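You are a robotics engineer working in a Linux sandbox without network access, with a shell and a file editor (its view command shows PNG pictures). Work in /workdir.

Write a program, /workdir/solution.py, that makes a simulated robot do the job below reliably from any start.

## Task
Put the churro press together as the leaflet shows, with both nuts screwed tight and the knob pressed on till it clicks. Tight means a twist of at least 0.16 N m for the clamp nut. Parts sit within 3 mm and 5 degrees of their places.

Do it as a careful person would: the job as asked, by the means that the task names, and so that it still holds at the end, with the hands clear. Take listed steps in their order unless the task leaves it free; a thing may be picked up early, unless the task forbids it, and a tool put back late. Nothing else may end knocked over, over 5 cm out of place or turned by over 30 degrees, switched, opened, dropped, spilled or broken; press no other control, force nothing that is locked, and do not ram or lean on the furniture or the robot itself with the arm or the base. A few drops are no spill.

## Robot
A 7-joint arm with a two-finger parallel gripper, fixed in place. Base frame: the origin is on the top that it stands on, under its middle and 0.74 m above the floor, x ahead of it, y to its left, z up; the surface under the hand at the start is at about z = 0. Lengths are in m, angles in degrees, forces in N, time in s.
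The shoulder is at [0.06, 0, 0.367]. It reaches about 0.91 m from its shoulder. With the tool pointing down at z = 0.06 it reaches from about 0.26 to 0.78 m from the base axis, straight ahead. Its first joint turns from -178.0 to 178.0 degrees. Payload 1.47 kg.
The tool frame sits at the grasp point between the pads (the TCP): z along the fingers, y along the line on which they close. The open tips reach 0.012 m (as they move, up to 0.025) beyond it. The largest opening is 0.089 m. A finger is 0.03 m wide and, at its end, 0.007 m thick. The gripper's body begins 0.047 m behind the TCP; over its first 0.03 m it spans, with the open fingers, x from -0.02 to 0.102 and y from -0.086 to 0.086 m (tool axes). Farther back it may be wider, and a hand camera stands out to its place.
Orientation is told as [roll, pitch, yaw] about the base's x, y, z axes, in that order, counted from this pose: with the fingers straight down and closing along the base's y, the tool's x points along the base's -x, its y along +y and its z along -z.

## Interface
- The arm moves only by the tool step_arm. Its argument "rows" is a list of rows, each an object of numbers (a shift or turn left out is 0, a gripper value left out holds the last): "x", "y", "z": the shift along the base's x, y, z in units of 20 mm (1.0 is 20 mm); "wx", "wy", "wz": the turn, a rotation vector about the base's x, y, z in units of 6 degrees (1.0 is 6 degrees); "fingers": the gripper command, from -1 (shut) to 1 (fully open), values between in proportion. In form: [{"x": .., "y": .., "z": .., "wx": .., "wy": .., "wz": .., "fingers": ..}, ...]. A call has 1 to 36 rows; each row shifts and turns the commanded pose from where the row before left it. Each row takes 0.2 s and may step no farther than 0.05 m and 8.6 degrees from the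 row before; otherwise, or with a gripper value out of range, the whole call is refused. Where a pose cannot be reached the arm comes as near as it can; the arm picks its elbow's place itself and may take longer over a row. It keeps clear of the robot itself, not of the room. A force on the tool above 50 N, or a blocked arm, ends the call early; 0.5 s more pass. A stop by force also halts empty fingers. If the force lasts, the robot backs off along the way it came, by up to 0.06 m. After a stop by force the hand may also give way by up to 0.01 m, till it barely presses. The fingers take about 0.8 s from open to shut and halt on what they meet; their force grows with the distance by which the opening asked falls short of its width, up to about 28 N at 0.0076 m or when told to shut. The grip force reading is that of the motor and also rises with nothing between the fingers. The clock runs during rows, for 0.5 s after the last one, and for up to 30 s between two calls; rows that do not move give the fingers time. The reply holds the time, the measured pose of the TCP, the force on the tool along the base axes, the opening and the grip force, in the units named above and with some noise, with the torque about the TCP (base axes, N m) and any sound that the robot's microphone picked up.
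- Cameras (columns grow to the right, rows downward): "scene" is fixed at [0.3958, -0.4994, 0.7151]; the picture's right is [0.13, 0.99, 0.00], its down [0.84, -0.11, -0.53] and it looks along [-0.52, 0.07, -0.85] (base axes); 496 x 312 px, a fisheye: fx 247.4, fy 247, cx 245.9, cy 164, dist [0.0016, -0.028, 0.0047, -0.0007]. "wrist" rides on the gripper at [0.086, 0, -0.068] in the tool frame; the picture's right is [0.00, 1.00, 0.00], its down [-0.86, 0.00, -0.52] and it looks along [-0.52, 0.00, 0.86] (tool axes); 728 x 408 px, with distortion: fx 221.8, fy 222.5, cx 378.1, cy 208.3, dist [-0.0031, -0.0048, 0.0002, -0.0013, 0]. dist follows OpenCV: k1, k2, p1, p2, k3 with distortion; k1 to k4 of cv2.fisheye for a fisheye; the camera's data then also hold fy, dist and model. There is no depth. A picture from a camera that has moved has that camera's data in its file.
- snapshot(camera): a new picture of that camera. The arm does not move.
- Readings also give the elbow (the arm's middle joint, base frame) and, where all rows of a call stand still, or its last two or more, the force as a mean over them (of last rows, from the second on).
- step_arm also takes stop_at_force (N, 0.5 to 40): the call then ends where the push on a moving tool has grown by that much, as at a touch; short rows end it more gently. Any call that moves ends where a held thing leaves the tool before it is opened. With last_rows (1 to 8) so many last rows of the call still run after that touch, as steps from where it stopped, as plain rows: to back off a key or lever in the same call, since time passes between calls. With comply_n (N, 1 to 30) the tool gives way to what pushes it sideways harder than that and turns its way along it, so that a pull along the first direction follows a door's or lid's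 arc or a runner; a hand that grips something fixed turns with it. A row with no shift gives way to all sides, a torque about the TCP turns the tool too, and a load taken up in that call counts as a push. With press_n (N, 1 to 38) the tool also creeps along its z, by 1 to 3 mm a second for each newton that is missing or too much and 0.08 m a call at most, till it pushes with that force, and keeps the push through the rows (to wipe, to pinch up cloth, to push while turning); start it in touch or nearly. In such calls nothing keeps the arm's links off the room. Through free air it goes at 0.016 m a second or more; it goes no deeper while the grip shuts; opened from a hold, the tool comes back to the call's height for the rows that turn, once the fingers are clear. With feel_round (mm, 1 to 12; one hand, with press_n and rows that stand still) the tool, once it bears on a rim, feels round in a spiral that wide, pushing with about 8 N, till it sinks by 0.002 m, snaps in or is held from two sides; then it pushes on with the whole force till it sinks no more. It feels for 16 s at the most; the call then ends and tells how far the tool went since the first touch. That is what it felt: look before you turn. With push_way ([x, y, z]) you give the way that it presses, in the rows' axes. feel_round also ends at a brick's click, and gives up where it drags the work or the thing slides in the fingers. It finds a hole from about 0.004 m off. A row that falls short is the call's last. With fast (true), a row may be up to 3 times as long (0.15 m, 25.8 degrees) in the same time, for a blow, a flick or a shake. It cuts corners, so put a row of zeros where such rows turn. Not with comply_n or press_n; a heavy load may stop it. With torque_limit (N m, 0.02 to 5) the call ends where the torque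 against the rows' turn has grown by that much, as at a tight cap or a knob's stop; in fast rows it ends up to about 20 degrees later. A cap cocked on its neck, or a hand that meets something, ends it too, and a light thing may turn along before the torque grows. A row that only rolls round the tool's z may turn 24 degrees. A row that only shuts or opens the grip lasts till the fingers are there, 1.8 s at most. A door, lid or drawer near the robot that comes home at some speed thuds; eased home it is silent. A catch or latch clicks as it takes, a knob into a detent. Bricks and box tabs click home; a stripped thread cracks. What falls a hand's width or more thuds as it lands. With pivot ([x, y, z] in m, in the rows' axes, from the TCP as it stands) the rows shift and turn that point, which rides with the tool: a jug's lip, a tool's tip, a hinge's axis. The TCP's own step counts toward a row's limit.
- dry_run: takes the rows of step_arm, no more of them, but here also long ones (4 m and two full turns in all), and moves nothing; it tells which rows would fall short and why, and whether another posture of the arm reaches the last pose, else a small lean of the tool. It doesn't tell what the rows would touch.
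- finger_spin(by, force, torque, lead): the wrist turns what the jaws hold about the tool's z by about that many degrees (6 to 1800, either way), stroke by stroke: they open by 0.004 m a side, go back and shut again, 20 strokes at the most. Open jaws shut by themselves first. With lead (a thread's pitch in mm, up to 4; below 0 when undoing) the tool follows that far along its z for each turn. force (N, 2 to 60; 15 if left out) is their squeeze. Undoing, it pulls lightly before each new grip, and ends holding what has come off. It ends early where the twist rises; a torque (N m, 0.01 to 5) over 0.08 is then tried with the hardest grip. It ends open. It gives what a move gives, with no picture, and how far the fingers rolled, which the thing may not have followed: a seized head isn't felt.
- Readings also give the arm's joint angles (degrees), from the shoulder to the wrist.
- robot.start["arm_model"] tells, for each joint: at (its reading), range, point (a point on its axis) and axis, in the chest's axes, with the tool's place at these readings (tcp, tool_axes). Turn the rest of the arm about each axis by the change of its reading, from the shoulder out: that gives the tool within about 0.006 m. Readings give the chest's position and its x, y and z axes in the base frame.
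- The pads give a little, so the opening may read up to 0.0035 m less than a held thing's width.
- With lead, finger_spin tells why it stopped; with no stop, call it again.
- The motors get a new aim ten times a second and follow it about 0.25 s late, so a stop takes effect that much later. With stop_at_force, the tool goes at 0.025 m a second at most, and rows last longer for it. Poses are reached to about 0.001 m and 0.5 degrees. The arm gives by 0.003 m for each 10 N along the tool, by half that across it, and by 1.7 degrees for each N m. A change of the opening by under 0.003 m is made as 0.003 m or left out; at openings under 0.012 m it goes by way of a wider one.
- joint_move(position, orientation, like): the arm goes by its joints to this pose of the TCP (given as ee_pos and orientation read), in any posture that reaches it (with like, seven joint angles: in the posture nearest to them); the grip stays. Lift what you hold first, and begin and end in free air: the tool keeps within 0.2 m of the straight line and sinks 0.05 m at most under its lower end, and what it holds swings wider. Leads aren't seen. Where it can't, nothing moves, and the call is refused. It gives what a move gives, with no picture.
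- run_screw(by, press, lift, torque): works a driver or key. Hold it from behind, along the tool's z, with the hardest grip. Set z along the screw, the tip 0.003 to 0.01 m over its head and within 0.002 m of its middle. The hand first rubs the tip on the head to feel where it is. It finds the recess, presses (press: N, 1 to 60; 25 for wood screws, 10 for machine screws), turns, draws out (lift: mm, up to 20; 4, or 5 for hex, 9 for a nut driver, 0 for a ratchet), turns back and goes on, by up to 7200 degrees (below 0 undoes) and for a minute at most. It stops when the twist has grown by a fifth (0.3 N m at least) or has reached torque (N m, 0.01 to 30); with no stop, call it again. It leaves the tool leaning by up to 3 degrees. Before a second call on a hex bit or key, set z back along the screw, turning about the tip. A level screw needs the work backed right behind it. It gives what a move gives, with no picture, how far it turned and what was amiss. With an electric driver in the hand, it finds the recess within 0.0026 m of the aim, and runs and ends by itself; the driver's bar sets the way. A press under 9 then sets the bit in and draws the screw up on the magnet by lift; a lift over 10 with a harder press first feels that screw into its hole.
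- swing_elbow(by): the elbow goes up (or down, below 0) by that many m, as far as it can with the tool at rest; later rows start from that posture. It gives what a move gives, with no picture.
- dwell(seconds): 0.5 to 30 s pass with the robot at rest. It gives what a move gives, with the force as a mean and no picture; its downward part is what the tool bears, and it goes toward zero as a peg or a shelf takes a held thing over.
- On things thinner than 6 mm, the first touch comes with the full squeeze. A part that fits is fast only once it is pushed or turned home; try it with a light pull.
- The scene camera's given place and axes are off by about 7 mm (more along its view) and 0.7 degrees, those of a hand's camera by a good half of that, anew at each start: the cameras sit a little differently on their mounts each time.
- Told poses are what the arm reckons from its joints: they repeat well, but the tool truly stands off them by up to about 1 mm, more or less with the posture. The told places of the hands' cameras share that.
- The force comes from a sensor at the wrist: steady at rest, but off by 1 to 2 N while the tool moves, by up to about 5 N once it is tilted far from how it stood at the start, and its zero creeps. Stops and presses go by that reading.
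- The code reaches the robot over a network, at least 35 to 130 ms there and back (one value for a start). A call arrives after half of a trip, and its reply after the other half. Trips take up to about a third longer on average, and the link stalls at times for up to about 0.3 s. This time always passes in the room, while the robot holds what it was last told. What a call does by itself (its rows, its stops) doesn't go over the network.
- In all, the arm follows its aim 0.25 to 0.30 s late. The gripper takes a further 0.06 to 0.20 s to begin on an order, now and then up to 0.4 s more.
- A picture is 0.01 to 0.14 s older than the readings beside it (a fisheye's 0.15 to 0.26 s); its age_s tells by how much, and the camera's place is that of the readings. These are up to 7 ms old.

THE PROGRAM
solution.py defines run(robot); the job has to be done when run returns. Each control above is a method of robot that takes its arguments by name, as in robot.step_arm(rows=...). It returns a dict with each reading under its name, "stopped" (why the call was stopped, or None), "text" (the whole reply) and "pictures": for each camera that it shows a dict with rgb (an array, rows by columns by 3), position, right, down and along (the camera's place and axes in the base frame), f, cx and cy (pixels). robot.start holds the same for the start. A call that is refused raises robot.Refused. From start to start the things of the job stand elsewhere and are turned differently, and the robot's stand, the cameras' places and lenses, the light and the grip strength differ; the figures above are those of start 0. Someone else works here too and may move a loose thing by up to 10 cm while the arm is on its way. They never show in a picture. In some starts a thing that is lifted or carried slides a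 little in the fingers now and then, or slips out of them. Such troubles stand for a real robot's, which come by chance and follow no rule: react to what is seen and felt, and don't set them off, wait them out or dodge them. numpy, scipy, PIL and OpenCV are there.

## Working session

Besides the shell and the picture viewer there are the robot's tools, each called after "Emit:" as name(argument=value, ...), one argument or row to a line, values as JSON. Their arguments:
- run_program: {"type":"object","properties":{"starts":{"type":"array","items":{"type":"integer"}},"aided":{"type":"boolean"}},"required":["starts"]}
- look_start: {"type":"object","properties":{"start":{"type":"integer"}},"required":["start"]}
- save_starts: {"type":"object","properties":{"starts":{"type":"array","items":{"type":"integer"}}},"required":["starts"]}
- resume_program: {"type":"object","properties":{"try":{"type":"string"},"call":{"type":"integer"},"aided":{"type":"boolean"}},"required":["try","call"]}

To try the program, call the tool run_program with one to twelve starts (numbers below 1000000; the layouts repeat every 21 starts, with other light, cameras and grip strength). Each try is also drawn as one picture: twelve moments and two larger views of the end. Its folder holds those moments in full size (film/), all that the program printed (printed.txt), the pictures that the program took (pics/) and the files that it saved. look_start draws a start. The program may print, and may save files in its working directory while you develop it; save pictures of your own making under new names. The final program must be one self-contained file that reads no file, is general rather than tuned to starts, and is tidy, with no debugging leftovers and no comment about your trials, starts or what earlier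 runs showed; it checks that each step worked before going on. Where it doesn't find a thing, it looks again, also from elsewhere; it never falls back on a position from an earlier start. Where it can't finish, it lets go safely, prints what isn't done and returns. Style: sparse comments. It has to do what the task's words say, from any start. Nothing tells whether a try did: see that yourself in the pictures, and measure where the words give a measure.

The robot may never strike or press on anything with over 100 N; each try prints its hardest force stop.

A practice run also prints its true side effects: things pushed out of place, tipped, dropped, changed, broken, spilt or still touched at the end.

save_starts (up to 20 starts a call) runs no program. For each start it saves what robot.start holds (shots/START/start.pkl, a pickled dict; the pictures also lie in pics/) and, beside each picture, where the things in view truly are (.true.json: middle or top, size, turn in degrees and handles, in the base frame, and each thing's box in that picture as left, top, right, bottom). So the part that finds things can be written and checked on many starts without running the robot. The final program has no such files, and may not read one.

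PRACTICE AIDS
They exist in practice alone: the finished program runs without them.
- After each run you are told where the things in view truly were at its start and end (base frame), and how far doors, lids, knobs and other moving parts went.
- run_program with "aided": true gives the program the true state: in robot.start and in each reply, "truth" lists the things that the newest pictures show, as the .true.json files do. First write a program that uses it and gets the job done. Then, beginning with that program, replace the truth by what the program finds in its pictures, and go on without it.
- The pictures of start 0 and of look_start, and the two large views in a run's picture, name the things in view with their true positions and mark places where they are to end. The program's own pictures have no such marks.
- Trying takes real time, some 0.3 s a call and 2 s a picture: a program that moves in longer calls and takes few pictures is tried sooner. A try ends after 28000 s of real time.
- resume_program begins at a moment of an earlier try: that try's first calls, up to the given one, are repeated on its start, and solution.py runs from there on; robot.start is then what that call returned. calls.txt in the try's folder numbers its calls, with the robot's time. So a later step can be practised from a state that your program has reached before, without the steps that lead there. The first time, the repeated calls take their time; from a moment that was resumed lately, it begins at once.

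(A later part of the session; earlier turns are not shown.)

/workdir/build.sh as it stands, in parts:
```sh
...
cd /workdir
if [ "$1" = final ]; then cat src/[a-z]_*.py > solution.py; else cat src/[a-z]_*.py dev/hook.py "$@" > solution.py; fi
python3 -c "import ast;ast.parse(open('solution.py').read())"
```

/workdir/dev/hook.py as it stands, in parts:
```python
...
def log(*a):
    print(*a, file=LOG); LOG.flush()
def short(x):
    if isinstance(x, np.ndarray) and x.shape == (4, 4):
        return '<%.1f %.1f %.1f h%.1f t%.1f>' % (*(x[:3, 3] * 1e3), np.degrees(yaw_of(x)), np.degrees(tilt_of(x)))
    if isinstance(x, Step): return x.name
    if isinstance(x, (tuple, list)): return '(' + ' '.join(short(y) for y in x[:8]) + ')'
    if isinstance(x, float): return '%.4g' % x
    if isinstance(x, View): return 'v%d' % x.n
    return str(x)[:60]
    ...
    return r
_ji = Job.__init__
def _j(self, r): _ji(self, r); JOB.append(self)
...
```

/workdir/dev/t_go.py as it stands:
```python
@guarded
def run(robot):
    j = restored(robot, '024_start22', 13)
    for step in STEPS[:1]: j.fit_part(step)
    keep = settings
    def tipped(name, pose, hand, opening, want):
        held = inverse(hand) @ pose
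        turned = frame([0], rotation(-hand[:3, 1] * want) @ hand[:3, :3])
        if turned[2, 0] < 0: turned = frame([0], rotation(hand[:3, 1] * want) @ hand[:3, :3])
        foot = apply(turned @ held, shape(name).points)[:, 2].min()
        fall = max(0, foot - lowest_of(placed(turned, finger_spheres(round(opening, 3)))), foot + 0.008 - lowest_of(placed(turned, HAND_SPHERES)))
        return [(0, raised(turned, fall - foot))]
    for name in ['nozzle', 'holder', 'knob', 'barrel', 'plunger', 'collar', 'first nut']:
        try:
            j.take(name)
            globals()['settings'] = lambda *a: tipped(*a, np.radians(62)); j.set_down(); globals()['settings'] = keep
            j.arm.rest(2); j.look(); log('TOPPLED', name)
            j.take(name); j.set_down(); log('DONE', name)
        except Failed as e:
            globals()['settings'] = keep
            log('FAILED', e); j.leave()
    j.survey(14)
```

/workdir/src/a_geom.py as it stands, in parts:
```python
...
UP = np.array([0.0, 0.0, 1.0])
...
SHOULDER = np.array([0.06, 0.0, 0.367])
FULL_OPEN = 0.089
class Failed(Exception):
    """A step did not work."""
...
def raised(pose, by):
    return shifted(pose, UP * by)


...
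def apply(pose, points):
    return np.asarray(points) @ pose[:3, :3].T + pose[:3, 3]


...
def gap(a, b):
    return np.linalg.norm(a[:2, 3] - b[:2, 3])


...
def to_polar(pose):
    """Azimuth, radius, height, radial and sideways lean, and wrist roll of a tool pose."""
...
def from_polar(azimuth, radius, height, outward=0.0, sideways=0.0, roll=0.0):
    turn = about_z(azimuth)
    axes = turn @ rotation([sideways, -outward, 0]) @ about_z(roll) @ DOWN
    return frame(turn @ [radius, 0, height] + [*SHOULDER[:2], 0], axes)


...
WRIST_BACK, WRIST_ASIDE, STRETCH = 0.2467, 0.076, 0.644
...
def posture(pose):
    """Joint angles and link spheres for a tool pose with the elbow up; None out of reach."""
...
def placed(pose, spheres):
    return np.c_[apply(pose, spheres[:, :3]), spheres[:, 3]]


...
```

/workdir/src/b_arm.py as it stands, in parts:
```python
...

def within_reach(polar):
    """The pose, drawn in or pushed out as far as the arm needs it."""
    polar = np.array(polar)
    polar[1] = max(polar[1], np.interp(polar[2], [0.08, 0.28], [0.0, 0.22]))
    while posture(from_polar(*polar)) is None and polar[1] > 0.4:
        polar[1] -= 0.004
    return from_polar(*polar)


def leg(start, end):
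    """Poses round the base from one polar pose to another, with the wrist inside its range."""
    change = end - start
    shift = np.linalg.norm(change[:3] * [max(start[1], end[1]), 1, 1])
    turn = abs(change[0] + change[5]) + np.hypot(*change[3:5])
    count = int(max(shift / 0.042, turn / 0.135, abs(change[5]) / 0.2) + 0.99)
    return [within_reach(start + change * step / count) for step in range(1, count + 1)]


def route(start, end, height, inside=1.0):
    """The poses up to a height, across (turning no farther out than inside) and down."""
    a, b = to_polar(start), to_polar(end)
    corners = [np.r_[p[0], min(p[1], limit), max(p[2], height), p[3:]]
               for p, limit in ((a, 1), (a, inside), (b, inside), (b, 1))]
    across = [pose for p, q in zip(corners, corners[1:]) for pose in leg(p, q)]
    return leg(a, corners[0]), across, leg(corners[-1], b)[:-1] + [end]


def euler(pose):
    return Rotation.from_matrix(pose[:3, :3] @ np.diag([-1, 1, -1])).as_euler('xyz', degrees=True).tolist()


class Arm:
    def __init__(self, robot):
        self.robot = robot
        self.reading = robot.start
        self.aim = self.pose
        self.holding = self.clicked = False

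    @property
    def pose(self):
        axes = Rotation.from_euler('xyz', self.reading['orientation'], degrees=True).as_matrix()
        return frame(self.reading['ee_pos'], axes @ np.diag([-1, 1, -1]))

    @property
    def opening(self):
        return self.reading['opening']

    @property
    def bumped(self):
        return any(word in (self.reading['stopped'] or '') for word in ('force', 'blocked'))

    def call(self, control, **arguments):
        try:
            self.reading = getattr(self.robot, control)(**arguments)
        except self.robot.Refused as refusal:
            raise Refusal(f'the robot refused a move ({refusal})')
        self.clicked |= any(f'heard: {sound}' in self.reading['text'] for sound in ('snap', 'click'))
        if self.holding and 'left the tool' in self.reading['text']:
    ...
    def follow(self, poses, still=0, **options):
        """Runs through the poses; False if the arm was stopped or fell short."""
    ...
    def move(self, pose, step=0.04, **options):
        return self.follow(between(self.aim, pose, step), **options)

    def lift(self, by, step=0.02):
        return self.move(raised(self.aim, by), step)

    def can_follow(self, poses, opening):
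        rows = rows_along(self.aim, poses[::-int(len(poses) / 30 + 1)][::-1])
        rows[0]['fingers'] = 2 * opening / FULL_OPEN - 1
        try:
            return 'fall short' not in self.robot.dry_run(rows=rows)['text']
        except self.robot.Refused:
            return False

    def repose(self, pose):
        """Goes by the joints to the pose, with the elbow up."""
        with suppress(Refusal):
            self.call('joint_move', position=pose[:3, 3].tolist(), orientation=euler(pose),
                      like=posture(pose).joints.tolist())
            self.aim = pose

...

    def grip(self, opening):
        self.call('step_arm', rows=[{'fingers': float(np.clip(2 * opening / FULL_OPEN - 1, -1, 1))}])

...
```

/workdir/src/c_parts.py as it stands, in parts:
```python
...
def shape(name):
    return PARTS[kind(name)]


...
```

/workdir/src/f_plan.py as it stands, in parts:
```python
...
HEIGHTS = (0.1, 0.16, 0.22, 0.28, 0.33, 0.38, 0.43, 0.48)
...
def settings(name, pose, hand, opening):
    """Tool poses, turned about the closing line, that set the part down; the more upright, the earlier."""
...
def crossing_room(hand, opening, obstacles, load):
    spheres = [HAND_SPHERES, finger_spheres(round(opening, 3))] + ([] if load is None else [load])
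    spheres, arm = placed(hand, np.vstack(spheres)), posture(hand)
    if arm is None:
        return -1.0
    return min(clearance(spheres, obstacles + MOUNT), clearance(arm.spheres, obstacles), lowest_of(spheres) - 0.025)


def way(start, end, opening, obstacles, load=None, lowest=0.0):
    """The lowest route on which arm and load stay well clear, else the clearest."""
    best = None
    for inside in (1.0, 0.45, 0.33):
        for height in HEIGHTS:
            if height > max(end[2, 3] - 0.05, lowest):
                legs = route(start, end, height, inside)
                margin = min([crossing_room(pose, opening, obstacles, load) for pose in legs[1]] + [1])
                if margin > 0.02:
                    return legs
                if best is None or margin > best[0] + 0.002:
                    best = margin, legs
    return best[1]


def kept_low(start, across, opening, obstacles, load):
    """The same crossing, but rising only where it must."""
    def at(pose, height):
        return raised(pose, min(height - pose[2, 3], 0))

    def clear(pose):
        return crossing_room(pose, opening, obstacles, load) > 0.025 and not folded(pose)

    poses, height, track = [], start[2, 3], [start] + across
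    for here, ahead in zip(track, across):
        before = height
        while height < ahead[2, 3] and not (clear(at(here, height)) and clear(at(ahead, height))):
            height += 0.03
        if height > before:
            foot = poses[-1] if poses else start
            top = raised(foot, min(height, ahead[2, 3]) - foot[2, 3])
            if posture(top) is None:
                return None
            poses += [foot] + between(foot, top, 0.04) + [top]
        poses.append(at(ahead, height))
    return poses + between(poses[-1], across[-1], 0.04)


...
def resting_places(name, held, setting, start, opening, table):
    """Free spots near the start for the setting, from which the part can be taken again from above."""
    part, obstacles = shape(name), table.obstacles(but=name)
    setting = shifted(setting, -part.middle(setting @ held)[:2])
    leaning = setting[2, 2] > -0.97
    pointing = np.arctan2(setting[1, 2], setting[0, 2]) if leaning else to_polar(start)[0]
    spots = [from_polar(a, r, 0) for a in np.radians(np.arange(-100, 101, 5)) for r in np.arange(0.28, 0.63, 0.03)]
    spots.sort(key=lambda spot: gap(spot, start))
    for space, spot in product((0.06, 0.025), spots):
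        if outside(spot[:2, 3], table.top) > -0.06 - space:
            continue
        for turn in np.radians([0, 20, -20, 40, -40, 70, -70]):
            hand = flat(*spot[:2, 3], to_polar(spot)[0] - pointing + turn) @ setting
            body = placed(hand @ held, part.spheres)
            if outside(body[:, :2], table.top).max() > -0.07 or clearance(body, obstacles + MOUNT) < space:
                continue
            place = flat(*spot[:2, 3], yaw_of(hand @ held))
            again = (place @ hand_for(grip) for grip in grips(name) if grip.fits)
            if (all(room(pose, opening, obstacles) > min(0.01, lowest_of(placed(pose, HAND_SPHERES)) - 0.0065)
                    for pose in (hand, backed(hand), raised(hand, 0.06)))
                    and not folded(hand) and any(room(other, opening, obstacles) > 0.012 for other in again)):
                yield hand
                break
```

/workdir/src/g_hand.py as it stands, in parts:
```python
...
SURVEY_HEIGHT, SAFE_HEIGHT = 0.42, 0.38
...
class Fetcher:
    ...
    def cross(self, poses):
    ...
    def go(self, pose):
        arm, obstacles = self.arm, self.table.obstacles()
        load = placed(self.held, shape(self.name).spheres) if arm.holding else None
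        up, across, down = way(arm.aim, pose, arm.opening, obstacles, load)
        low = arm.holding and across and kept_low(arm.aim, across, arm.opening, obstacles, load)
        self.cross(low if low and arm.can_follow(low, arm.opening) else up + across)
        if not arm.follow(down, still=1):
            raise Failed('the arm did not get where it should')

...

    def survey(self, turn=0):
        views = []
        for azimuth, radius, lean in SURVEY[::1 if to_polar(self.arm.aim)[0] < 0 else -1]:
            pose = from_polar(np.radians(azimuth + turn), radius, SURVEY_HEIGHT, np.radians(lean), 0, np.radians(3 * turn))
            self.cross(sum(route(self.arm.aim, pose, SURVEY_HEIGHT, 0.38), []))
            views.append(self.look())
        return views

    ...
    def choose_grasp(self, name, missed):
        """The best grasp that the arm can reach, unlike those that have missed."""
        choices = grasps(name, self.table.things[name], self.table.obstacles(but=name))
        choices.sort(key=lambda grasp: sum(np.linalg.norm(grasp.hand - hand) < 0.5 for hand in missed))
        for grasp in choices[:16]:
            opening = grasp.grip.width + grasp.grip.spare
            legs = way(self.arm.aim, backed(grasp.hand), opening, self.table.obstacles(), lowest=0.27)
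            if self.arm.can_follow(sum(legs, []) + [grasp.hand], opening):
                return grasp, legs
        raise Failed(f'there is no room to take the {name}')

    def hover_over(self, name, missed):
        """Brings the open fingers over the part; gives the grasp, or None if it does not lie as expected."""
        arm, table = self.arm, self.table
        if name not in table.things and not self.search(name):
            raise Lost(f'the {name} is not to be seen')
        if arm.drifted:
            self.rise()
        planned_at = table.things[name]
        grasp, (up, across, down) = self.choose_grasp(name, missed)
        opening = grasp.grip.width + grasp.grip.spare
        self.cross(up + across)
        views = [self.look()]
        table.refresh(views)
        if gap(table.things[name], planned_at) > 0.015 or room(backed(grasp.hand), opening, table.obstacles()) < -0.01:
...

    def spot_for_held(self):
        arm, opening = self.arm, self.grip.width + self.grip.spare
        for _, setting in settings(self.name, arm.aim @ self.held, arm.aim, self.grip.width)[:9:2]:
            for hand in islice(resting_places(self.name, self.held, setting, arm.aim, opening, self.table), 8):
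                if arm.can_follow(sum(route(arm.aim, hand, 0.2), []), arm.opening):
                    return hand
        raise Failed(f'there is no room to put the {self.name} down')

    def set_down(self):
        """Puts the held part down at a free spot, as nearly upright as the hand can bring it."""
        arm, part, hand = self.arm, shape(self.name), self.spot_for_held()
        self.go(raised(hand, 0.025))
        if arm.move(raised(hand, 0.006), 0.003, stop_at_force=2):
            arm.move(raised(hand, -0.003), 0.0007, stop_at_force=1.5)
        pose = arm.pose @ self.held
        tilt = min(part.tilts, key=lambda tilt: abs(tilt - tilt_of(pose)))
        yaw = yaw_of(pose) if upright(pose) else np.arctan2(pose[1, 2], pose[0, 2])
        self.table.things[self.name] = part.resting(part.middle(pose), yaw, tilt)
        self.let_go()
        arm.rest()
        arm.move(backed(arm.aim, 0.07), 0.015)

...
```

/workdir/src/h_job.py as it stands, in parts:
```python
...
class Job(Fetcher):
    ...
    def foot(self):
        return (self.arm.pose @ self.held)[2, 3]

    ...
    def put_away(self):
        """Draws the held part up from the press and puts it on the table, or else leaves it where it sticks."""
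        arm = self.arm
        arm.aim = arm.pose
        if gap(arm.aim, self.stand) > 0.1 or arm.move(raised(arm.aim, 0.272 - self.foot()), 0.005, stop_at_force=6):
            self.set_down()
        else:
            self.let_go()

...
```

```bash
cd /workdir; python3 - <<'E'
def sub(f,a,b,c=1):
    s=open(f).read(); assert a in s,(f,a); open(f,'w').write(s.replace(a,b,c))
def cut(f,a,b,new=''):
    s=open(f).read(); i=s.index(a); j=s.index(b,i) if b else len(s); open(f,'w').write(s[:i]+new+s[j:])
f='src/b_arm.py'
cut(f,'def within_reach(','def leg(','''def within_reach(polar):
    """The pose, drawn in or pushed out as far as the arm needs it."""
    polar = np.array(polar)
    polar[1] = max(polar[1], np.interp(polar[2], [0.08, 0.28], [0.0, 0.22]))
    pose = from_polar(*polar)
    while posture(pose) is None and np.linalg.norm(apply(pose, -WRIST_BACK * UP) - SHOULDER) > 0.6 and polar[1] > 0.4:
        polar[1] -= 0.004
        pose = from_polar(*polar)
    return pose


''')
cut(f,'def route(','def euler(','''def route(start, end, height, inside=1.0, erect=False):
    """The poses up to a height, across and down. It turns no farther out than inside, if erect with no lean."""
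    a, b = to_polar(start), to_polar(end)
    corners = [np.r_[p[0], min(p[1], limit), max(p[2], height), p[3:5] * lean, p[5]]
               for p, limit, lean in ((a, 1, 1), (a, inside, not erect), (b, inside, not erect), (b, 1, 1))]
    across = [pose for p, q in zip(corners, corners[1:]) for pose in leg(p, q)]
    return leg(a, corners[0]), across, leg(corners[-1], b)[:-1] + [end]


''')
cut(f,'    @property\n    def drifted','    def grip(','''    @property
    def drift(self):
        """How many degrees the joints are off the planned posture."""
        plan = posture(self.aim)
        return abs(plan.joints - self.reading['joint angles']).max() if plan else 0.0

    def straighten(self):
        """Brings the elbow back up; a large change of posture has to wait till the tool is high."""
        if 12 < self.drift < (60 if self.aim[2, 3] < 0.35 else 360):
            self.repose(self.aim)

''')
f='src/f_plan.py'
cut(f,'def way(','def kept_low(','''def way(start, end, opening, obstacles, load=None, lowest=0.0):
    """The lowest route on which arm and load stay well clear, else the clearest; None if none is clear."""
    best, steep = (-0.004, None), max(start[2, 2], end[2, 2]) > -0.55
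    for inside, erect in ((1.0, steep), (1.0, True), (0.45, True), (0.33, True)):
        for height in HEIGHTS:
            if height > max(end[2, 3] - 0.05, lowest):
                legs = route(start, end, height, inside, erect)
                margin = min([crossing_room(pose, opening, obstacles, load) for pose in legs[1]] + [1])
                if margin > 0.02:
                    return legs
                if margin > best[0] + 0.002:
                    best = margin, legs
    return best[1]


''')
sub(f,"for turn in np.radians([0, 20, -20, 40, -40, 70, -70]):","for turn in [0] if setting[2, 2] > -0.7 else np.radians([0, 20, -20, 40, -40, 70, -70]):")
f='src/g_hand.py'
cut(f,'    def go(','    def survey(','''    def way_to(self, pose, lowest=0.0):
        """The poses across to above the pose, with a load as low as may be, and those down to it; or None."""
        arm, obstacles = self.arm, self.table.obstacles()
        load = placed(self.held, shape(self.name).spheres) if arm.holding else None
        legs = way(arm.aim, pose, arm.opening, obstacles, load, lowest)
        if legs is None:
            return None
        up, across, down = legs
        low = arm.holding and across and not lowest and kept_low(arm.aim, across, arm.opening, obstacles, load)
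        return low if low and arm.can_follow(low, arm.opening) else up + across, down

    def descend(self, poses):
        if not self.arm.follow(poses, still=1, stop_at_force=6):
            raise Failed('the arm met something on its way down')

    def go(self, pose, lowest=0.0):
        legs = self.way_to(pose, lowest)
        if legs is None:
            raise Failed('the arm has no clear way')
        self.cross(legs[0])
        self.descend(legs[1])

    def rise(self):
        """Takes the empty hand up above the work, points it down, opens it and brings the elbow up."""
        arm = self.arm
        arm.aim = arm.pose
        arm.lift(np.clip(SAFE_HEIGHT - arm.aim[2, 3], 0, 0.05), 0.012)
        azimuth, radius, height, _, _, roll = to_polar(arm.aim)
        top = within_reach([azimuth, radius, max(height, SAFE_HEIGHT), 0, 0, roll])
        arm.follow(sum(route(arm.aim, top, SAFE_HEIGHT), []))
        arm.grip(FULL_OPEN)
        arm.straighten()

''')
sub(f,"            if self.arm.can_follow(sum(legs, []) + [grasp.hand], opening):","            if legs and self.arm.can_follow(sum(legs, []) + [grasp.hand], opening):")
sub(f,"        if arm.drifted:","        if arm.drift > 12:")
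sub(f,"        arm.follow(down, still=1)\n        views.append","        self.descend(down)\n        views.append")
cut(f,'    def spot_for_held(','        pose = arm.pose @ self.held\n        tilt','''    def spot_for_held(self, lowest):
        arm, opening = self.arm, self.grip.width + self.grip.spare
        for _, setting in settings(self.name, arm.aim @ self.held, arm.aim, self.grip.width)[:9:2]:
            for hand in islice(resting_places(self.name, self.held, setting, arm.aim, opening, self.table), 8):
                legs = self.way_to(raised(hand, 0.025), lowest)
                if legs and arm.can_follow(sum(legs, []) + [hand], arm.opening):
                    return hand, legs
        raise Failed(f'there is no room to put the {self.name} down')

    def set_down(self, lowest=0.0):
        """Puts the held part down at a free spot, as nearly upright as the hand can bring it."""
        arm, part = self.arm, shape(self.name)
        hand, (across, down) = self.spot_for_held(lowest)
        self.cross(across)
        if arm.follow(down, stop_at_force=4) and arm.move(raised(hand, 0.006), 0.003, stop_at_force=2):
            arm.move(raised(hand, -0.003), 0.0007, stop_at_force=1.5)
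''')
f='src/h_job.py'
sub(f,'''        if gap(arm.aim, self.stand) > 0.1 or arm.move(raised(arm.aim, 0.272 - self.foot()), 0.005, stop_at_force=6):
            self.set_down()
''','''        clear = raised(arm.aim, max(0.0, 0.272 - self.foot()))
        if gap(arm.aim, self.stand) > 0.1 or arm.move(clear, 0.005, stop_at_force=6):
            self.set_down(lowest=0.3)
''')
sub('dev/hook.py',"_ji = Job","""_way = way
def way(start, end, opening, obstacles, load=None, lowest=0.0):
    r = _way(start, end, opening, obstacles, load, lowest)
    m = r and min([crossing_room(p, opening, obstacles, load) for p in r[1]] + [1])
    if r is None or m < 0.02: log('  WAY', m and round(m, 4), short(start), short(end))
    return r
_ji = Job""")
E
./build.sh dev/resume.py dev/t_go.py
```

```text
(no output)
```

Emit:
resume_program(
  try="024_start22",
  call=49,
  aided=true,
)

```text
start 22: the program ran to its end; ended at 823 s after 447 calls; force stops 0; side effects: none; picture: runs/026_start22/film.png
truly, at the start (base frame, m): press stand middle [0.408, 0.029, 0.122], turned -133.0 degrees; drip pan middle [0.614, 0.191, 0.009], turned -36.0 degrees; bridge plate middle [0.513, 0.293, 0.006], turned -120.0 degrees; nozzle holder middle [0.835, 0.238, 0.022], turned 62.0 degrees; star nozzle middle [0.585, 0.011, 0.019], turned 16.0 degrees; seal ring middle [0.712, 0.222, 0.004], turned 109.0 degrees; dough barrel middle [0.5, -0.144, 0.055], turned -133.0 degrees; dough plunger middle [0.465, -0.248, 0.076], turned 97.0 degrees; guide bar middle [0.181, -0.282, 0.007], turned 111.0 degrees; stop collar middle [0.481, -0.047, 0.006], turned -51.0 degrees; clamp nut middle [0.762, 0.366, 0.008], turned -61.0 degrees; clamp nut middle [0.227, -0.016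, 0.008], turned 56.0 degrees; palm knob middle [0.317, -0.184, 0.017], turned -81.0 degrees; nozzle rest middle [0.668, 0.095, 0.016], turned 45.0 degrees; churro press leaflet middle [0.8, -0.037, 0.133], turned -135.0 degrees
truly, at the end (base frame, m): press stand middle [0.408, 0.029, 0.122], turned -133.0 degrees; drip pan middle [0.407, 0.03, 0.024], turned 48.0 degrees; bridge plate middle [0.513, 0.294, 0.006], turned -120.0 degrees; star nozzle middle [0.321, -0.451, 0.019], turned -155.0 degrees; seal ring middle [0.732, 0.223, 0.004], turned 107.0 degrees; dough barrel middle [0.687, 0.246, 0.025], turned 5.0 degrees; dough plunger middle [0.463, -0.231, 0.014], turned 53.0 degrees; guide bar middle [0.181, -0.282, 0.007], turned 111.0 degrees; stop collar middle [0.481, -0.047, 0.006], turned -51.0 degrees; palm knob middle [0.407, -0.347, 0.017], turned 160.0 degrees; nozzle rest middle [0.67, 0.098, 0.016], turned 47.0 degrees
<run_path>.Failed: the arm did not get where it should
```

```bash
cd /workdir; grep -E '^(<|!|FAILED|TOPP|DONE|  WAY)|left the|thud' runs/026_start22/log.txt | grep -vE '^< (survey|take|set_down|lower|turn_for|check_held False)' | sed -E 's/ \(\([^)]*\) [^)]*\)//; s/ F \[.*J \[[^]]*\]//' | cut -c1-150 | head -120
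```

```text
< search True
< locate <653.8 26.3 18.0 h73.3 t180.0>
< hover_over None
< locate <654.1 28.5 18.0 h72.9 t180.0>
< hover_over (<662.8 57.0 28.4 h-107.1 t150.0> False)
< close_on True <-20.3 0.0 22.7 h-179.9 t29.9>
< spot_for_held (<282.7 -477.4 71.2 h115.0 t110.0>))
< hover_over None
< locate <277.8 -467.4 0.0 h-65.3 t0.0>
< hover_over (<253.7 -478.5 31.7 h114.7 t180.0> True)
< close_on True <1.2 -26.6 30.3 h-179.8 t179.6>
< put_in None
< verify True
< fit_part None
< locate <583.8 10.6 0.0 h-0.0 t0.0>
< hover_over (<583.8 10.6 47.9 h-180.0 t180.0> True)
< close_on True <1.2 -0.1 47.4 h179.9 t179.9>
< spot_for_held (<321.9 -453.8 30.8 h120.0 t118.0>))
TOPPLED nozzle
< locate <343.2 -491.1 9.8 h120.0 t64.0>
< hover_over (<327.2 -463.3 40.3 h120.0 t150.0> False)
< close_on True <11.8 -0.0 41.6 h0.2 t146.1>
< spot_for_held (<306.8 -452.6 41.2 h10.0 t146.1>))
< locate <323.5 -450.6 0.0 h9.9 t0.0>
< hover_over (<323.5 -450.6 47.9 h114.9 t180.0> True)
< close_on True <0.7 -0.1 47.5 h105.1 t179.8>
< spot_for_held (<319.8 -449.9 47.5 h114.5 t179.8>))
DONE nozzle
< locate <834.4 237.1 0.0 h-0.0 t0.0>
< hover_over (<830.8 236.1 48.9 h-165.0 t142.0> False)
< close_on True <-26.1 -0.0 40.9 h-167.9 t141.9>
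< spot_for_held (<382.0 322.0 48.3 h-134.9 t141.9>))
   #178 step_ 7 4 t 442.9 [0.3812, 0.3231, 0.1108] [0.4, 38.1, -135.0] ['stop 6: the held thing left the tool; the commanded pose is now the measured 
! set_down Failed the part slipped out of the fingers
! take Failed the part slipped out of the fingers
FAILED the part slipped out of the fingers
< leave None
< locate <316.6 -183.4 0.0 h-0.0 t0.0>
< hover_over (<316.6 -183.4 37.1 h150.0 t180.0> True)
< close_on True <-1.1 0.0 36.3 h150.3 t179.8>
< spot_for_held (<437.2 -377.3 31.6 h135.0 t118.0>))
TOPPLED knob
< locate <457.9 -402.5 8.5 h130.0 t51.0>
< hover_over (<445.3 -387.5 38.6 h130.0 t150.0> False)
< close_on True <2.2 -0.0 36.2 h-0.1 t158.9>
< spot_for_held (<396.5 -351.1 34.6 h24.7 t158.9>))
< locate <404.5 -349.4 0.0 h25.0 t0.0>
< hover_over (<404.5 -349.4 37.1 h130.0 t180.0> True)
< close_on True <0.2 0.0 36.4 h104.7 t179.7>
< spot_for_held (<406.2 -346.4 36.4 h130.4 t179.7>))
DONE knob
< locate <499.3 -144.0 0.0 h-0.0 t0.0>
< hover_over (<499.3 -144.0 105.7 h165.0 t180.0> True)
< close_on True <0.2 0.6 106.1 h164.8 t179.5>
< spot_for_held (<506.1 -162.2 72.0 h160.0 t118.0>))
TOPPLED barrel
< locate <606.2 -195.5 25.5 h160.0 t90.0>
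< hover_over (<540.9 -171.7 40.8 h160.0 t160.0> False)
< close_on True <60.5 0.3 39.1 h0.0 t109.9>
< spot_for_held (<577.0 180.3 81.4 h90.0 t136.0>))
< hover_over None
< hover_over None
< locate None
< hover_over None
< locate None
< hover_over None
< locate None
< hover_over None
< locate None
< hover_over None
< locate None
< hover_over None
< locate None
< hover_over None
! take Failed the barrel could not be taken
FAILED the barrel could not be taken
< leave None
< locate <464.1 -247.6 0.0 h-0.0 t0.0>
< hover_over (<464.1 -247.6 150.9 h150.0 t180.0> True)
< close_on True <0.6 -0.5 150.2 h150.0 t179.9>
< spot_for_held (<427.1 -212.7 88.9 h150.0 t118.0>))
TOPPLED plunger
  WAY 0.019 <373.1 -181.9 159.4 h150.0 t117.8> <516.7 -263.0 89.7 h150.1 t160.0>
! hover_over Failed there is no room to take the plunger
! take Failed there is no room to take the plunger
FAILED there is no room to take the plunger
< leave None
! hover_over Failed there is no room to take the collar
! take Failed there is no room to take the collar
FAILED there is no room to take the collar
< leave None
! hover_over Failed there is no room to take the first nut
! take Failed there is no room to take the first nut
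FAILED there is no room to take the first nut
< leave None
! survey Failed the arm did not get where it should
<run_path>.Failed: the arm did not get where it should
```

```bash
cd /workdir; sed -n '/TOPPLED plunger/,$p' runs/026_start22/log.txt | sed -E 's/ M \[[^]]*\]//; s/ F \[[^]]*\]//' | cut -c1-250 | awk '!(/ dry /&&n++>2)' | head -24;  grep -B12 'TOPPLED plunger' runs/026_start22/log.txt | sed -E 's/ M \[[^]]*\]//; s/ F \[[^]]*\]//' | cut -c1-200; sed -n '/TOPPLED barrel/,/FAILED/p' runs/026_start22/log.txt | grep -E 'picture|locate|spot' | tr '\n' ' ' | sed -E 's/   #[0-9]+ picture//g' | cut -c1-700
```

```text
TOPPLED plunger
> take plunger
> hover_over plunger ()
   #395 step_ 5 t 798.3 [0.3731, -0.1817, 0.1592] [-0.1, 62.1, 150.0] op 0.0208 0.0 J [-105, 91, 57, 171, -5, -95, -83] ["out of reach, approached as far as the arm can: row 5 (row 5: the arm would meet the robot's body; short by 0.01 m and 0.0 degre
   #396 step_ 16 t 799.2 [0.3731, -0.1819, 0.1594] [0.0, 62.2, 150.0] op 0.0208 0.0 J [-105, 91, 57, 171, -5, -95, -83] ["out of reach, approached as far as the arm can: row 1 (row 1: the arm would meet the robot's body; short by 0.037 m and 0.0 degr
   #397 step_ 1 t 800.8 [0.3731, -0.1819, 0.1593] [0.0, 62.2, 150.1] op 0.0888 0.2 J [-105, 91, 57, 171, -5, -95, -83] 
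   #398 dry would fall short: row 1, 2, 3, 4, 5, 6, 7, 8, 9, 10, 11, 12, 13, 14, 15 (row 1: the arm would meet the robot's body; short by 0.037 m and 0.0 degrees; another p
   #399 dry would fall short: row 1, 2, 3, 4, 5, 6, 7, 8, 9, 10, 11, 12, 13, 14 (row 1: the arm would meet the robot's body; short by 0.074 m and 0.0 degrees; another postu
   #400 dry would fall short: row 1, 2, 3, 4, 5, 6, 7, 8, 9, 10, 11, 12, 13 (row 1: the arm would meet the robot's body; short by 0.074 m and 0.0 degrees; another posture o
  WAY 0.019 <373.1 -181.9 159.4 h150.0 t117.8> <516.7 -263.0 89.7 h150.1 t160.0>
! hover_over Failed there is no room to take the plunger
! take Failed there is no room to take the plunger
FAILED there is no room to take the plunger
> leave
   #406 step_ 5 t 803.5 [0.3731, -0.1819, 0.1593] [0.0, 62.2, 150.0] op 0.0888 0.2 J [-105, 91, 57, 171, -5, -95, -83] ["out of reach, approached as far as the arm can: row 1 (row 1: the arm would meet the robot's body; short by 0.01 m and 0.0 degree
   #407 step_ 16 t 804.4 [0.3731, -0.1819, 0.1593] [0.0, 62.2, 150.0] op 0.0888 0.0 J [-105, 91, 57, 171, -5, -95, -83] ["out of reach, approached as far as the arm can: row 1 (row 1: the arm would meet the robot's body; short by 0.037 m and 0.0 degr
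   #408 step_ 1 t 805.2 [0.3731, -0.1819, 0.1593] [0.0, 62.2, 150.1] op 0.0888 0.1 J [-105, 91, 57, 171, -5, -95, -83] 
< leave None
> take collar
> hover_over collar ()
   #409 step_ 5 t 806.1 [0.3731, -0.1819, 0.1593] [0.0, 62.2, 150.1] op 0.0888 0.1 J [-105, 91, 57, 171, -5, -95, -83] ["out of reach, approached as far as the arm can: row 1 (row 1: the arm would meet the robot's body; short by 0.01 m and 0.0 degree
   #410 step_ 16 t 807.0 [0.3731, -0.1819, 0.1593] [0.0, 62.2, 150.1] op 0.0888 0.0 J [-105, 91, 57, 171, -5, -95, -83] ["out of reach, approached as far as the arm can: row 1 (row 1: the arm would meet the robot's body; short by 0.037 m and 0.0 degr
   #411 step_ 1 t 807.8 [0.3731, -0.1819, 0.1593] [0.0, 62.2, 150.1] op 0.0888 0.0 J [-105, 91, 57, 171, -5, -95, -83] 
! hover_over Failed there is no room to take the collar
< spot_for_held (<427.1 -212.7 88.9 h150.0 t118.0> ((<464.1 -247.6 195.8 h150.0 t180.0> <464.1 -247.6 220.0 h150.0 t180.0> <464.1 -247.6 220.0 h150.0 t180.0> <445.8 -229.9 220.0 h150.0 t180.0> <427.1 
   #385 step_ 14 t 779.2 [0.4266, -0.2126, 0.2199] [-0.4, 61.8, 150.0] op 0.01 27.9 J [-36, 22, 5, 169, 0, -72, -2] 
   #386 step_ 2 t 780.3 [0.4267, -0.2132, 0.219] [-0.1, 62.0, 150.2] op 0.01 28.0 J [-36, 22, 5, 169, 0, -73, -2] 
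   #387 step_ 3 4 t 785.2 [0.4268, -0.2124, 0.1132] [-0.1, 62.1, 150.2] op 0.01 27.7 J [-34, 54, 3, 155, -1, -91, -3] 
   #388 step_ 7 2 t 787.3 [0.427, -0.2126, 0.0941] [-0.1, 62.1, 150.2] op 0.01 27.6 J [-34, 58, 3, 152, -1, -92, -3] 
   #389 step_ 13 1.5 t 789.8 [0.4274, -0.2126, 0.0893] [-0.1, 62.4, 150.1] op 0.01 27.4 J [-34, 60, 3, 151, -1, -93, -3] ["stop 10: FORCE lies on the row's line, as far along as the tool got"]
   #390 step_ 1 t 791.1 [0.4274, -0.2126, 0.0894] [-0.3, 61.9, 150.0] op 0.0208 0.1 J [-34, 59, 3, 152, -1, -92, -3] 
   #391 dwell 0.5 t 792.2 [0.4274, -0.2126, 0.0893] [-0.3, 61.9, 150.0] op 0.0208 0.0 J [-34, 59, 3, 152, -1, -92, -3] 
   #392 step_ 5 t 793.9 [0.3734, -0.1818, 0.1227] [-0.2, 61.8, 149.8] op 0.0208 0.1 J [-98, 89, 47, 166, -12, -95, -75] 
< set_down None
   #393 dwell 2 t 796.5 [0.3729, -0.1818, 0.1219] [-0.2, 61.8, 149.8] op 0.0208 0.1 J [-98, 89, 46, 166, -13, -95, -75] 
   #394 picture v072
TOPPLED plunger
 v046  v047 > locate (v46 v47) barrel < locate <606.2 -195.5 25.5 h160.0 t90.0>  v048 > spot_for_held 0 < spot_for_held (<577.0 180.3 81.4 h90.0 t136.0> ((<540.9 -171.7 85.8 h160.0 t160.0> <540.9 -171.7 124.7 h160.0 t160.0> <540.9 -171.7 163.5 h160.0 t160.0> <540.9 -171.7 202.3 h160.0 t160.0> <540.9 -171.7 241.2 h160.0 t160.0> <540.9 -171.7 280.0 h160.0 t160.0> <540.9 -171.7 280.0 h160.0 t160.0> <550.5 -150.5 280.0 h156.2 t160.2>) (<577.0 180.3 245.3 h90.0 t136.0> <577.0 180.3 210.6 h90.0 t136.0> <577.0 180.3 175.8 h90.0 t136.0> <577.0 180.3 141.1 h90.0 t136.0> <577.0 180.3 106.4 h90.0 t136.0>)))  v049  v050  v051  v052 > locate (v51 v52) barrel < locate None  v053  v054  v055 > locate (v54 
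```

```bash
cd /workdir; ls; wc -l src/*.py; cat build.sh; cat src/a_geom.py src/b_arm.py
```

```text
L
S
build.sh
dev
pics
runs
shots
solution.py
src
start0
  192 src/a_geom.py
  138 src/b_arm.py
  119 src/c_parts.py
  325 src/d_vision.py
  194 src/e_table.py
  205 src/f_plan.py
  248 src/g_hand.py
  267 src/h_job.py
 1688 total
#!/bin/bash
cd /workdir
if [ "$1" = final ]; then cat src/[a-z]_*.py > solution.py; else cat src/[a-z]_*.py dev/hook.py "$@" > solution.py; fi
python3 -c "import ast;ast.parse(open('solution.py').read())"
"""Puts the churro press together, guided by the wrist camera and the force sensor."""
from collections import namedtuple
from contextlib import suppress
from functools import cached_property, lru_cache
from itertools import islice, product

import cv2
import numpy as np
from scipy.ndimage import gaussian_filter1d
from scipy.spatial.transform import Rotation

UP = np.array([0.0, 0.0, 1.0])
DOWN = np.diag([1.0, -1.0, -1.0])  # fingers down, camera towards +x
SHOULDER = np.array([0.06, 0.0, 0.367])
FULL_OPEN = 0.089


class Failed(Exception):
    """A step did not work."""


# ---------------------------------------------------------------- geometry

def rotation(vector):
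    return cv2.Rodrigues(np.asarray(vector, float))[0]


def rotvec(matrix):
    return Rotation.from_matrix(matrix).as_rotvec()


def about_z(angle):
    return rotation(UP * angle)


def wrap(angle):
    return (angle + np.pi) % (2 * np.pi) - np.pi


def unit(vector):
    return vector / max(np.linalg.norm(vector), 1e-9)


def frame(position, axes=None):
    pose = np.eye(4)
    pose[:len(position), 3] = position
    if axes is not None:
        pose[:3, :3] = axes
    return pose


def flat(x, y, yaw=0.0, z=0.0):
    return frame([x, y, z], about_z(yaw))


def shifted(pose, by):
    return frame(by) @ pose


def raised(pose, by):
    return shifted(pose, UP * by)


def inverse(pose):
    return np.linalg.inv(pose)


def apply(pose, points):
    return np.asarray(points) @ pose[:3, :3].T + pose[:3, 3]


def heading(pose):
    return np.arctan2(pose[1, 0], pose[0, 0])


def gap(a, b):
    return np.linalg.norm(a[:2, 3] - b[:2, 3])


def swing(start, end):
    """The shortest rotation vector from one direction to another."""
    axis = np.cross(start, end)
    return unit(axis) * np.arctan2(np.linalg.norm(axis), start @ end)


def to_polar(pose):
    """Azimuth, radius, height, radial and sideways lean, and wrist roll of a tool pose."""
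    x, y = pose[:2, 3] - SHOULDER[:2]
    azimuth = np.arctan2(y, x)
    local = about_z(-azimuth) @ pose[:3, :3]
    lean = swing(-UP, local[:, 2])
    roll = heading(rotation(-lean) @ local)
    return np.array([azimuth, np.hypot(x, y), pose[2, 3], -lean[1], lean[0], roll])


def from_polar(azimuth, radius, height, outward=0.0, sideways=0.0, roll=0.0):
    turn = about_z(azimuth)
    axes = turn @ rotation([sideways, -outward, 0]) @ about_z(roll) @ DOWN
    return frame(turn @ [radius, 0, height] + [*SHOULDER[:2], 0], axes)


# ---------------------------------------------------------------- the robot's body

UPPER_ARM, FOREARM, FOREARM_BEND = 0.2977, 0.3512, np.radians(12.75)
WRIST_BACK, WRIST_ASIDE, STRETCH = 0.2467, 0.076, 0.644
Posture = namedtuple('Posture', 'joints spheres')


def posture(pose):
    """Joint angles and link spheres for a tool pose with the elbow up; None out of reach."""
    along = pose[:3, 2]
    bend = pose[:3, 3] - WRIST_BACK * along
    outward = unit((bend - SHOULDER) * [1, 1, 0])
    aside = unit(outward - outward @ along * along)
    for _ in range(6):
        wrist = bend - WRIST_ASIDE * aside
        span = wrist - SHOULDER
        outward = unit(span * [1, 1, 0])
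        length = np.clip(np.linalg.norm(span), 0.14, STRETCH)
        pitch = np.arctan2(span @ outward, span[2])
        upper = pitch - np.arccos((UPPER_ARM ** 2 + length ** 2 - FOREARM ** 2) / (2 * UPPER_ARM * length))
        lower = pitch + np.arccos((FOREARM ** 2 + length ** 2 - UPPER_ARM ** 2) / (2 * FOREARM * length))
        lower += FOREARM_BEND
        forearm = np.sin(lower) * outward + np.cos(lower) * UP
        aside = unit(0.1 * aside + np.sign(forearm @ aside) * (forearm - forearm @ along * along))
    hinge, level = np.cross(aside, along), np.cross(UP, outward)
    if not 0.09 < np.linalg.norm(span) < STRETCH or hinge @ level < 0.3:
        return None
    joints = np.degrees([np.arctan2(outward[1], outward[0]), upper - 0.177, 0, lower - upper + 0.177,
                         np.arctan2(np.cross(level, hinge) @ forearm, level @ hinge),
                         np.arctan2(forearm @ aside, forearm @ along),
                         np.arctan2(-aside @ pose[:3, 1], aside @ pose[:3, 0])])
    elbow = SHOULDER + UPPER_ARM * (np.sin(upper) * outward + np.cos(upper) * UP)
    spheres = [[*elbow, 0.065], [*bend, 0.042], [*(bend + wrist) / 2, 0.042]]
    spheres += [[*wrist + hinge * side, 0.04] for side in (-0.04, 0.04)]
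    spheres += [[*wrist - forearm * back, min(0.04 + back / 4, 0.052)] for back in np.arange(0, 0.33, 0.025)]
    return Posture(joints, np.array(spheres))


def tip_reach(opening):
    """How far the fingertips stand beyond the TCP."""
    return np.interp(opening, [0, 0.018, 0.036, 0.053, 0.071, 0.089],
                     [0.0246, 0.0251, 0.0245, 0.0225, 0.0183, 0.0123])


@lru_cache(maxsize=None)
def finger_spheres(opening):
    tip = tip_reach(opening)
    profile = [(0.0035, 0.0035, 0.0035), (0.0035, 0.01, 0.0035), (0.006, 0.018, 0.006), (0.007, 0.028, 0.007),
               (0.011, 0.042, 0.011), (0.02, 0.058, 0.013), (0.029, 0.075, 0.014)]
    return np.array([[x * (0.016 - size), side * (opening / 2 + out), tip - back, size]
                     for out, back, size in profile for side in (-1, 1) for x in (-1, -0.33, 0.33, 1)])


HAND_SPHERES = np.array(
    [[0, y, -0.067, 0.021] for y in np.linspace(-0.04, 0.04, 5)]
    + [[0, y, z, 0.038] for y in (-0.018, 0, 0.018) for z in (-0.1, -0.125)]
    + [[0, 0, z, 0.05] for z in (-0.15, -0.175)] + [[0, 0, z, 0.042] for z in (-0.2, -0.225)]
    + [[x, 0, z, 0.008] for x in np.arange(0.03, 0.09, 0.01) for z in (-0.062, -0.085)]
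    + [[0.1, 0, -0.066, 0.02], [0.1, 0, -0.082, 0.018], [-0.04, 0, -0.098, 0.021], [-0.04, 0, -0.112, 0.021]])


def placed(pose, spheres):
    return np.c_[apply(pose, spheres[:, :3]), spheres[:, 3]]


def column(pose, half, top, corner=0.0, at=(0, 0), bottom=-1.0):
    """An obstacle: an upright box with rounded corners."""
    x, y, _ = apply(pose, [*at, 0])
    return [x, y, heading(pose), half[0] - corner, half[1] - corner, corner, top, bottom]


def pillar(pose, radius, top, at=(0, 0)):
    return column(pose, (radius, radius), top, radius, at)


def clearance(spheres, columns):
    if not len(columns):
        return 1.0
    x, y, yaw, half_x, half_y, corner, top, bottom = np.array(columns).T
    dx, dy = spheres[:, :1] - x, spheres[:, 1:2] - y
    u = abs(dx * np.cos(yaw) + dy * np.sin(yaw)) - half_x
    v = abs(dy * np.cos(yaw) - dx * np.sin(yaw)) - half_y
    side = np.hypot(u.clip(0), v.clip(0)) + np.maximum(u, v).clip(None, 0) - corner
    over = np.maximum(spheres[:, 2:3] - top, bottom - spheres[:, 2:3])
    distance = np.hypot(side.clip(0), over.clip(0)) + np.maximum(side, over).clip(None, 0)
    return (distance - spheres[:, 3:]).min()


MOUNT = [column(flat(0, 0.04), (0.138, 0.17), 0.1, bottom=0.055), pillar(flat(0, 0), 0.125, 0.1),
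         pillar(flat(*SHOULDER[:2]), 0.066, 0.42), pillar(flat(-0.1, 0.19), 0.05, 1.0)]


# ---------------------------------------------------------------- moving

class Refusal(Failed):
    """The robot did not take a call."""


def rows_along(start, poses):
    rows = []
    for pose in poses:
        shift = (pose[:3, 3] - start[:3, 3]) / 0.02
        turn = np.degrees(rotvec(pose[:3, :3] @ start[:3, :3].T)) / 6
        rows.append(dict(zip(('x', 'y', 'z', 'wx', 'wy', 'wz'), map(float, [*shift, *turn]))))
        start = pose
    return rows


def between(start, end, step):
    shift, turn = end[:3, 3] - start[:3, 3], rotvec(end[:3, :3] @ start[:3, :3].T)
    count = int(max(np.linalg.norm(shift) / step, np.linalg.norm(turn) / 0.145) + 0.999) or 1
    return [frame(start[:3, 3] + shift * s, rotation(turn * s) @ start[:3, :3])
            for s in np.arange(1, count + 1) / count]


def within_reach(polar):
    """The pose, drawn in or pushed out as far as the arm needs it."""
    polar = np.array(polar)
    polar[1] = max(polar[1], np.interp(polar[2], [0.08, 0.28], [0.0, 0.22]))
    pose = from_polar(*polar)
    while posture(pose) is None and np.linalg.norm(apply(pose, -WRIST_BACK * UP) - SHOULDER) > 0.6 and polar[1] > 0.4:
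        polar[1] -= 0.004
        pose = from_polar(*polar)
    return pose


def leg(start, end):
    """Poses round the base from one polar pose to another, with the wrist inside its range."""
    change = end - start
    shift = np.linalg.norm(change[:3] * [max(start[1], end[1]), 1, 1])
    turn = abs(change[0] + change[5]) + np.hypot(*change[3:5])
    count = int(max(shift / 0.042, turn / 0.135, abs(change[5]) / 0.2) + 0.99)
    return [within_reach(start + change * step / count) for step in range(1, count + 1)]


def route(start, end, height, inside=1.0, erect=False):
    """The poses up to a height, across and down. It turns no farther out than inside, if erect with no lean."""
    a, b = to_polar(start), to_polar(end)
    corners = [np.r_[p[0], min(p[1], limit), max(p[2], height), p[3:5] * lean, p[5]]
               for p, limit, lean in ((a, 1, 1), (a, inside, not erect), (b, inside, not erect), (b, 1, 1))]
    across = [pose for p, q in zip(corners, corners[1:]) for pose in leg(p, q)]
    return leg(a, corners[0]), across, leg(corners[-1], b)[:-1] + [end]


def euler(pose):
    return Rotation.from_matrix(pose[:3, :3] @ np.diag([-1, 1, -1])).as_euler('xyz', degrees=True).tolist()


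class Arm:
    def __init__(self, robot):
        self.robot = robot
        self.reading = robot.start
        self.aim = self.pose
        self.holding = self.clicked = False

    @property
    def pose(self):
        axes = Rotation.from_euler('xyz', self.reading['orientation'], degrees=True).as_matrix()
        return frame(self.reading['ee_pos'], axes @ np.diag([-1, 1, -1]))

    @property
    def opening(self):
        return self.reading['opening']

    @property
    def bumped(self):
        return any(word in (self.reading['stopped'] or '') for word in ('force', 'blocked'))

    def call(self, control, **arguments):
        try:
            self.reading = getattr(self.robot, control)(**arguments)
        except self.robot.Refused as refusal:
            raise Refusal(f'the robot refused a move ({refusal})')
        self.clicked |= any(f'heard: {sound}' in self.reading['text'] for sound in ('snap', 'click'))
        if self.holding and 'left the tool' in self.reading['text']:
            self.aim, self.holding = self.pose, False
            raise Failed('the part slipped out of the fingers')

    def follow(self, poses, still=0, **options):
        """Runs through the poses; False if the arm was stopped or fell short."""
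        poses = [step for a, b in zip([self.aim] + poses, poses) for step in between(a, b, 0.049)]
        poses += poses[-1:] * still
        for first in range(0, len(poses), 36):
            batch = poses[first:first + 36]
            self.call('step_arm', rows=rows_along(self.aim, batch), **options)
            self.aim = batch[-1]
            if self.reading['stopped'] or np.linalg.norm(self.pose[:3, 3] - self.aim[:3, 3]) > 0.004:
                self.aim = self.pose
                return False
        return True

    def move(self, pose, step=0.04, **options):
        return self.follow(between(self.aim, pose, step), **options)

    def lift(self, by, step=0.02):
        return self.move(raised(self.aim, by), step)

    def can_follow(self, poses, opening):
        rows = rows_along(self.aim, poses[::-int(len(poses) / 30 + 1)][::-1])
        rows[0]['fingers'] = 2 * opening / FULL_OPEN - 1
        try:
            return 'fall short' not in self.robot.dry_run(rows=rows)['text']
        except self.robot.Refused:
            return False

    def repose(self, pose):
        """Goes by the joints to the pose, with the elbow up."""
        with suppress(Refusal):
            self.call('joint_move', position=pose[:3, 3].tolist(), orientation=euler(pose),
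                      like=posture(pose).joints.tolist())
            self.aim = pose

    @property
    def drift(self):
        """How many degrees the joints are off the planned posture."""
        plan = posture(self.aim)
        return abs(plan.joints - self.reading['joint angles']).max() if plan else 0.0

    def straighten(self):
        """Brings the elbow back up; a large change of posture has to wait till the tool is high."""
        if 12 < self.drift < (60 if self.aim[2, 3] < 0.35 else 360):
            self.repose(self.aim)

    def grip(self, opening):
        self.call('step_arm', rows=[{'fingers': float(np.clip(2 * opening / FULL_OPEN - 1, -1, 1))}])

    def rest(self, seconds=0.5):
        self.call('dwell', seconds=seconds)
```

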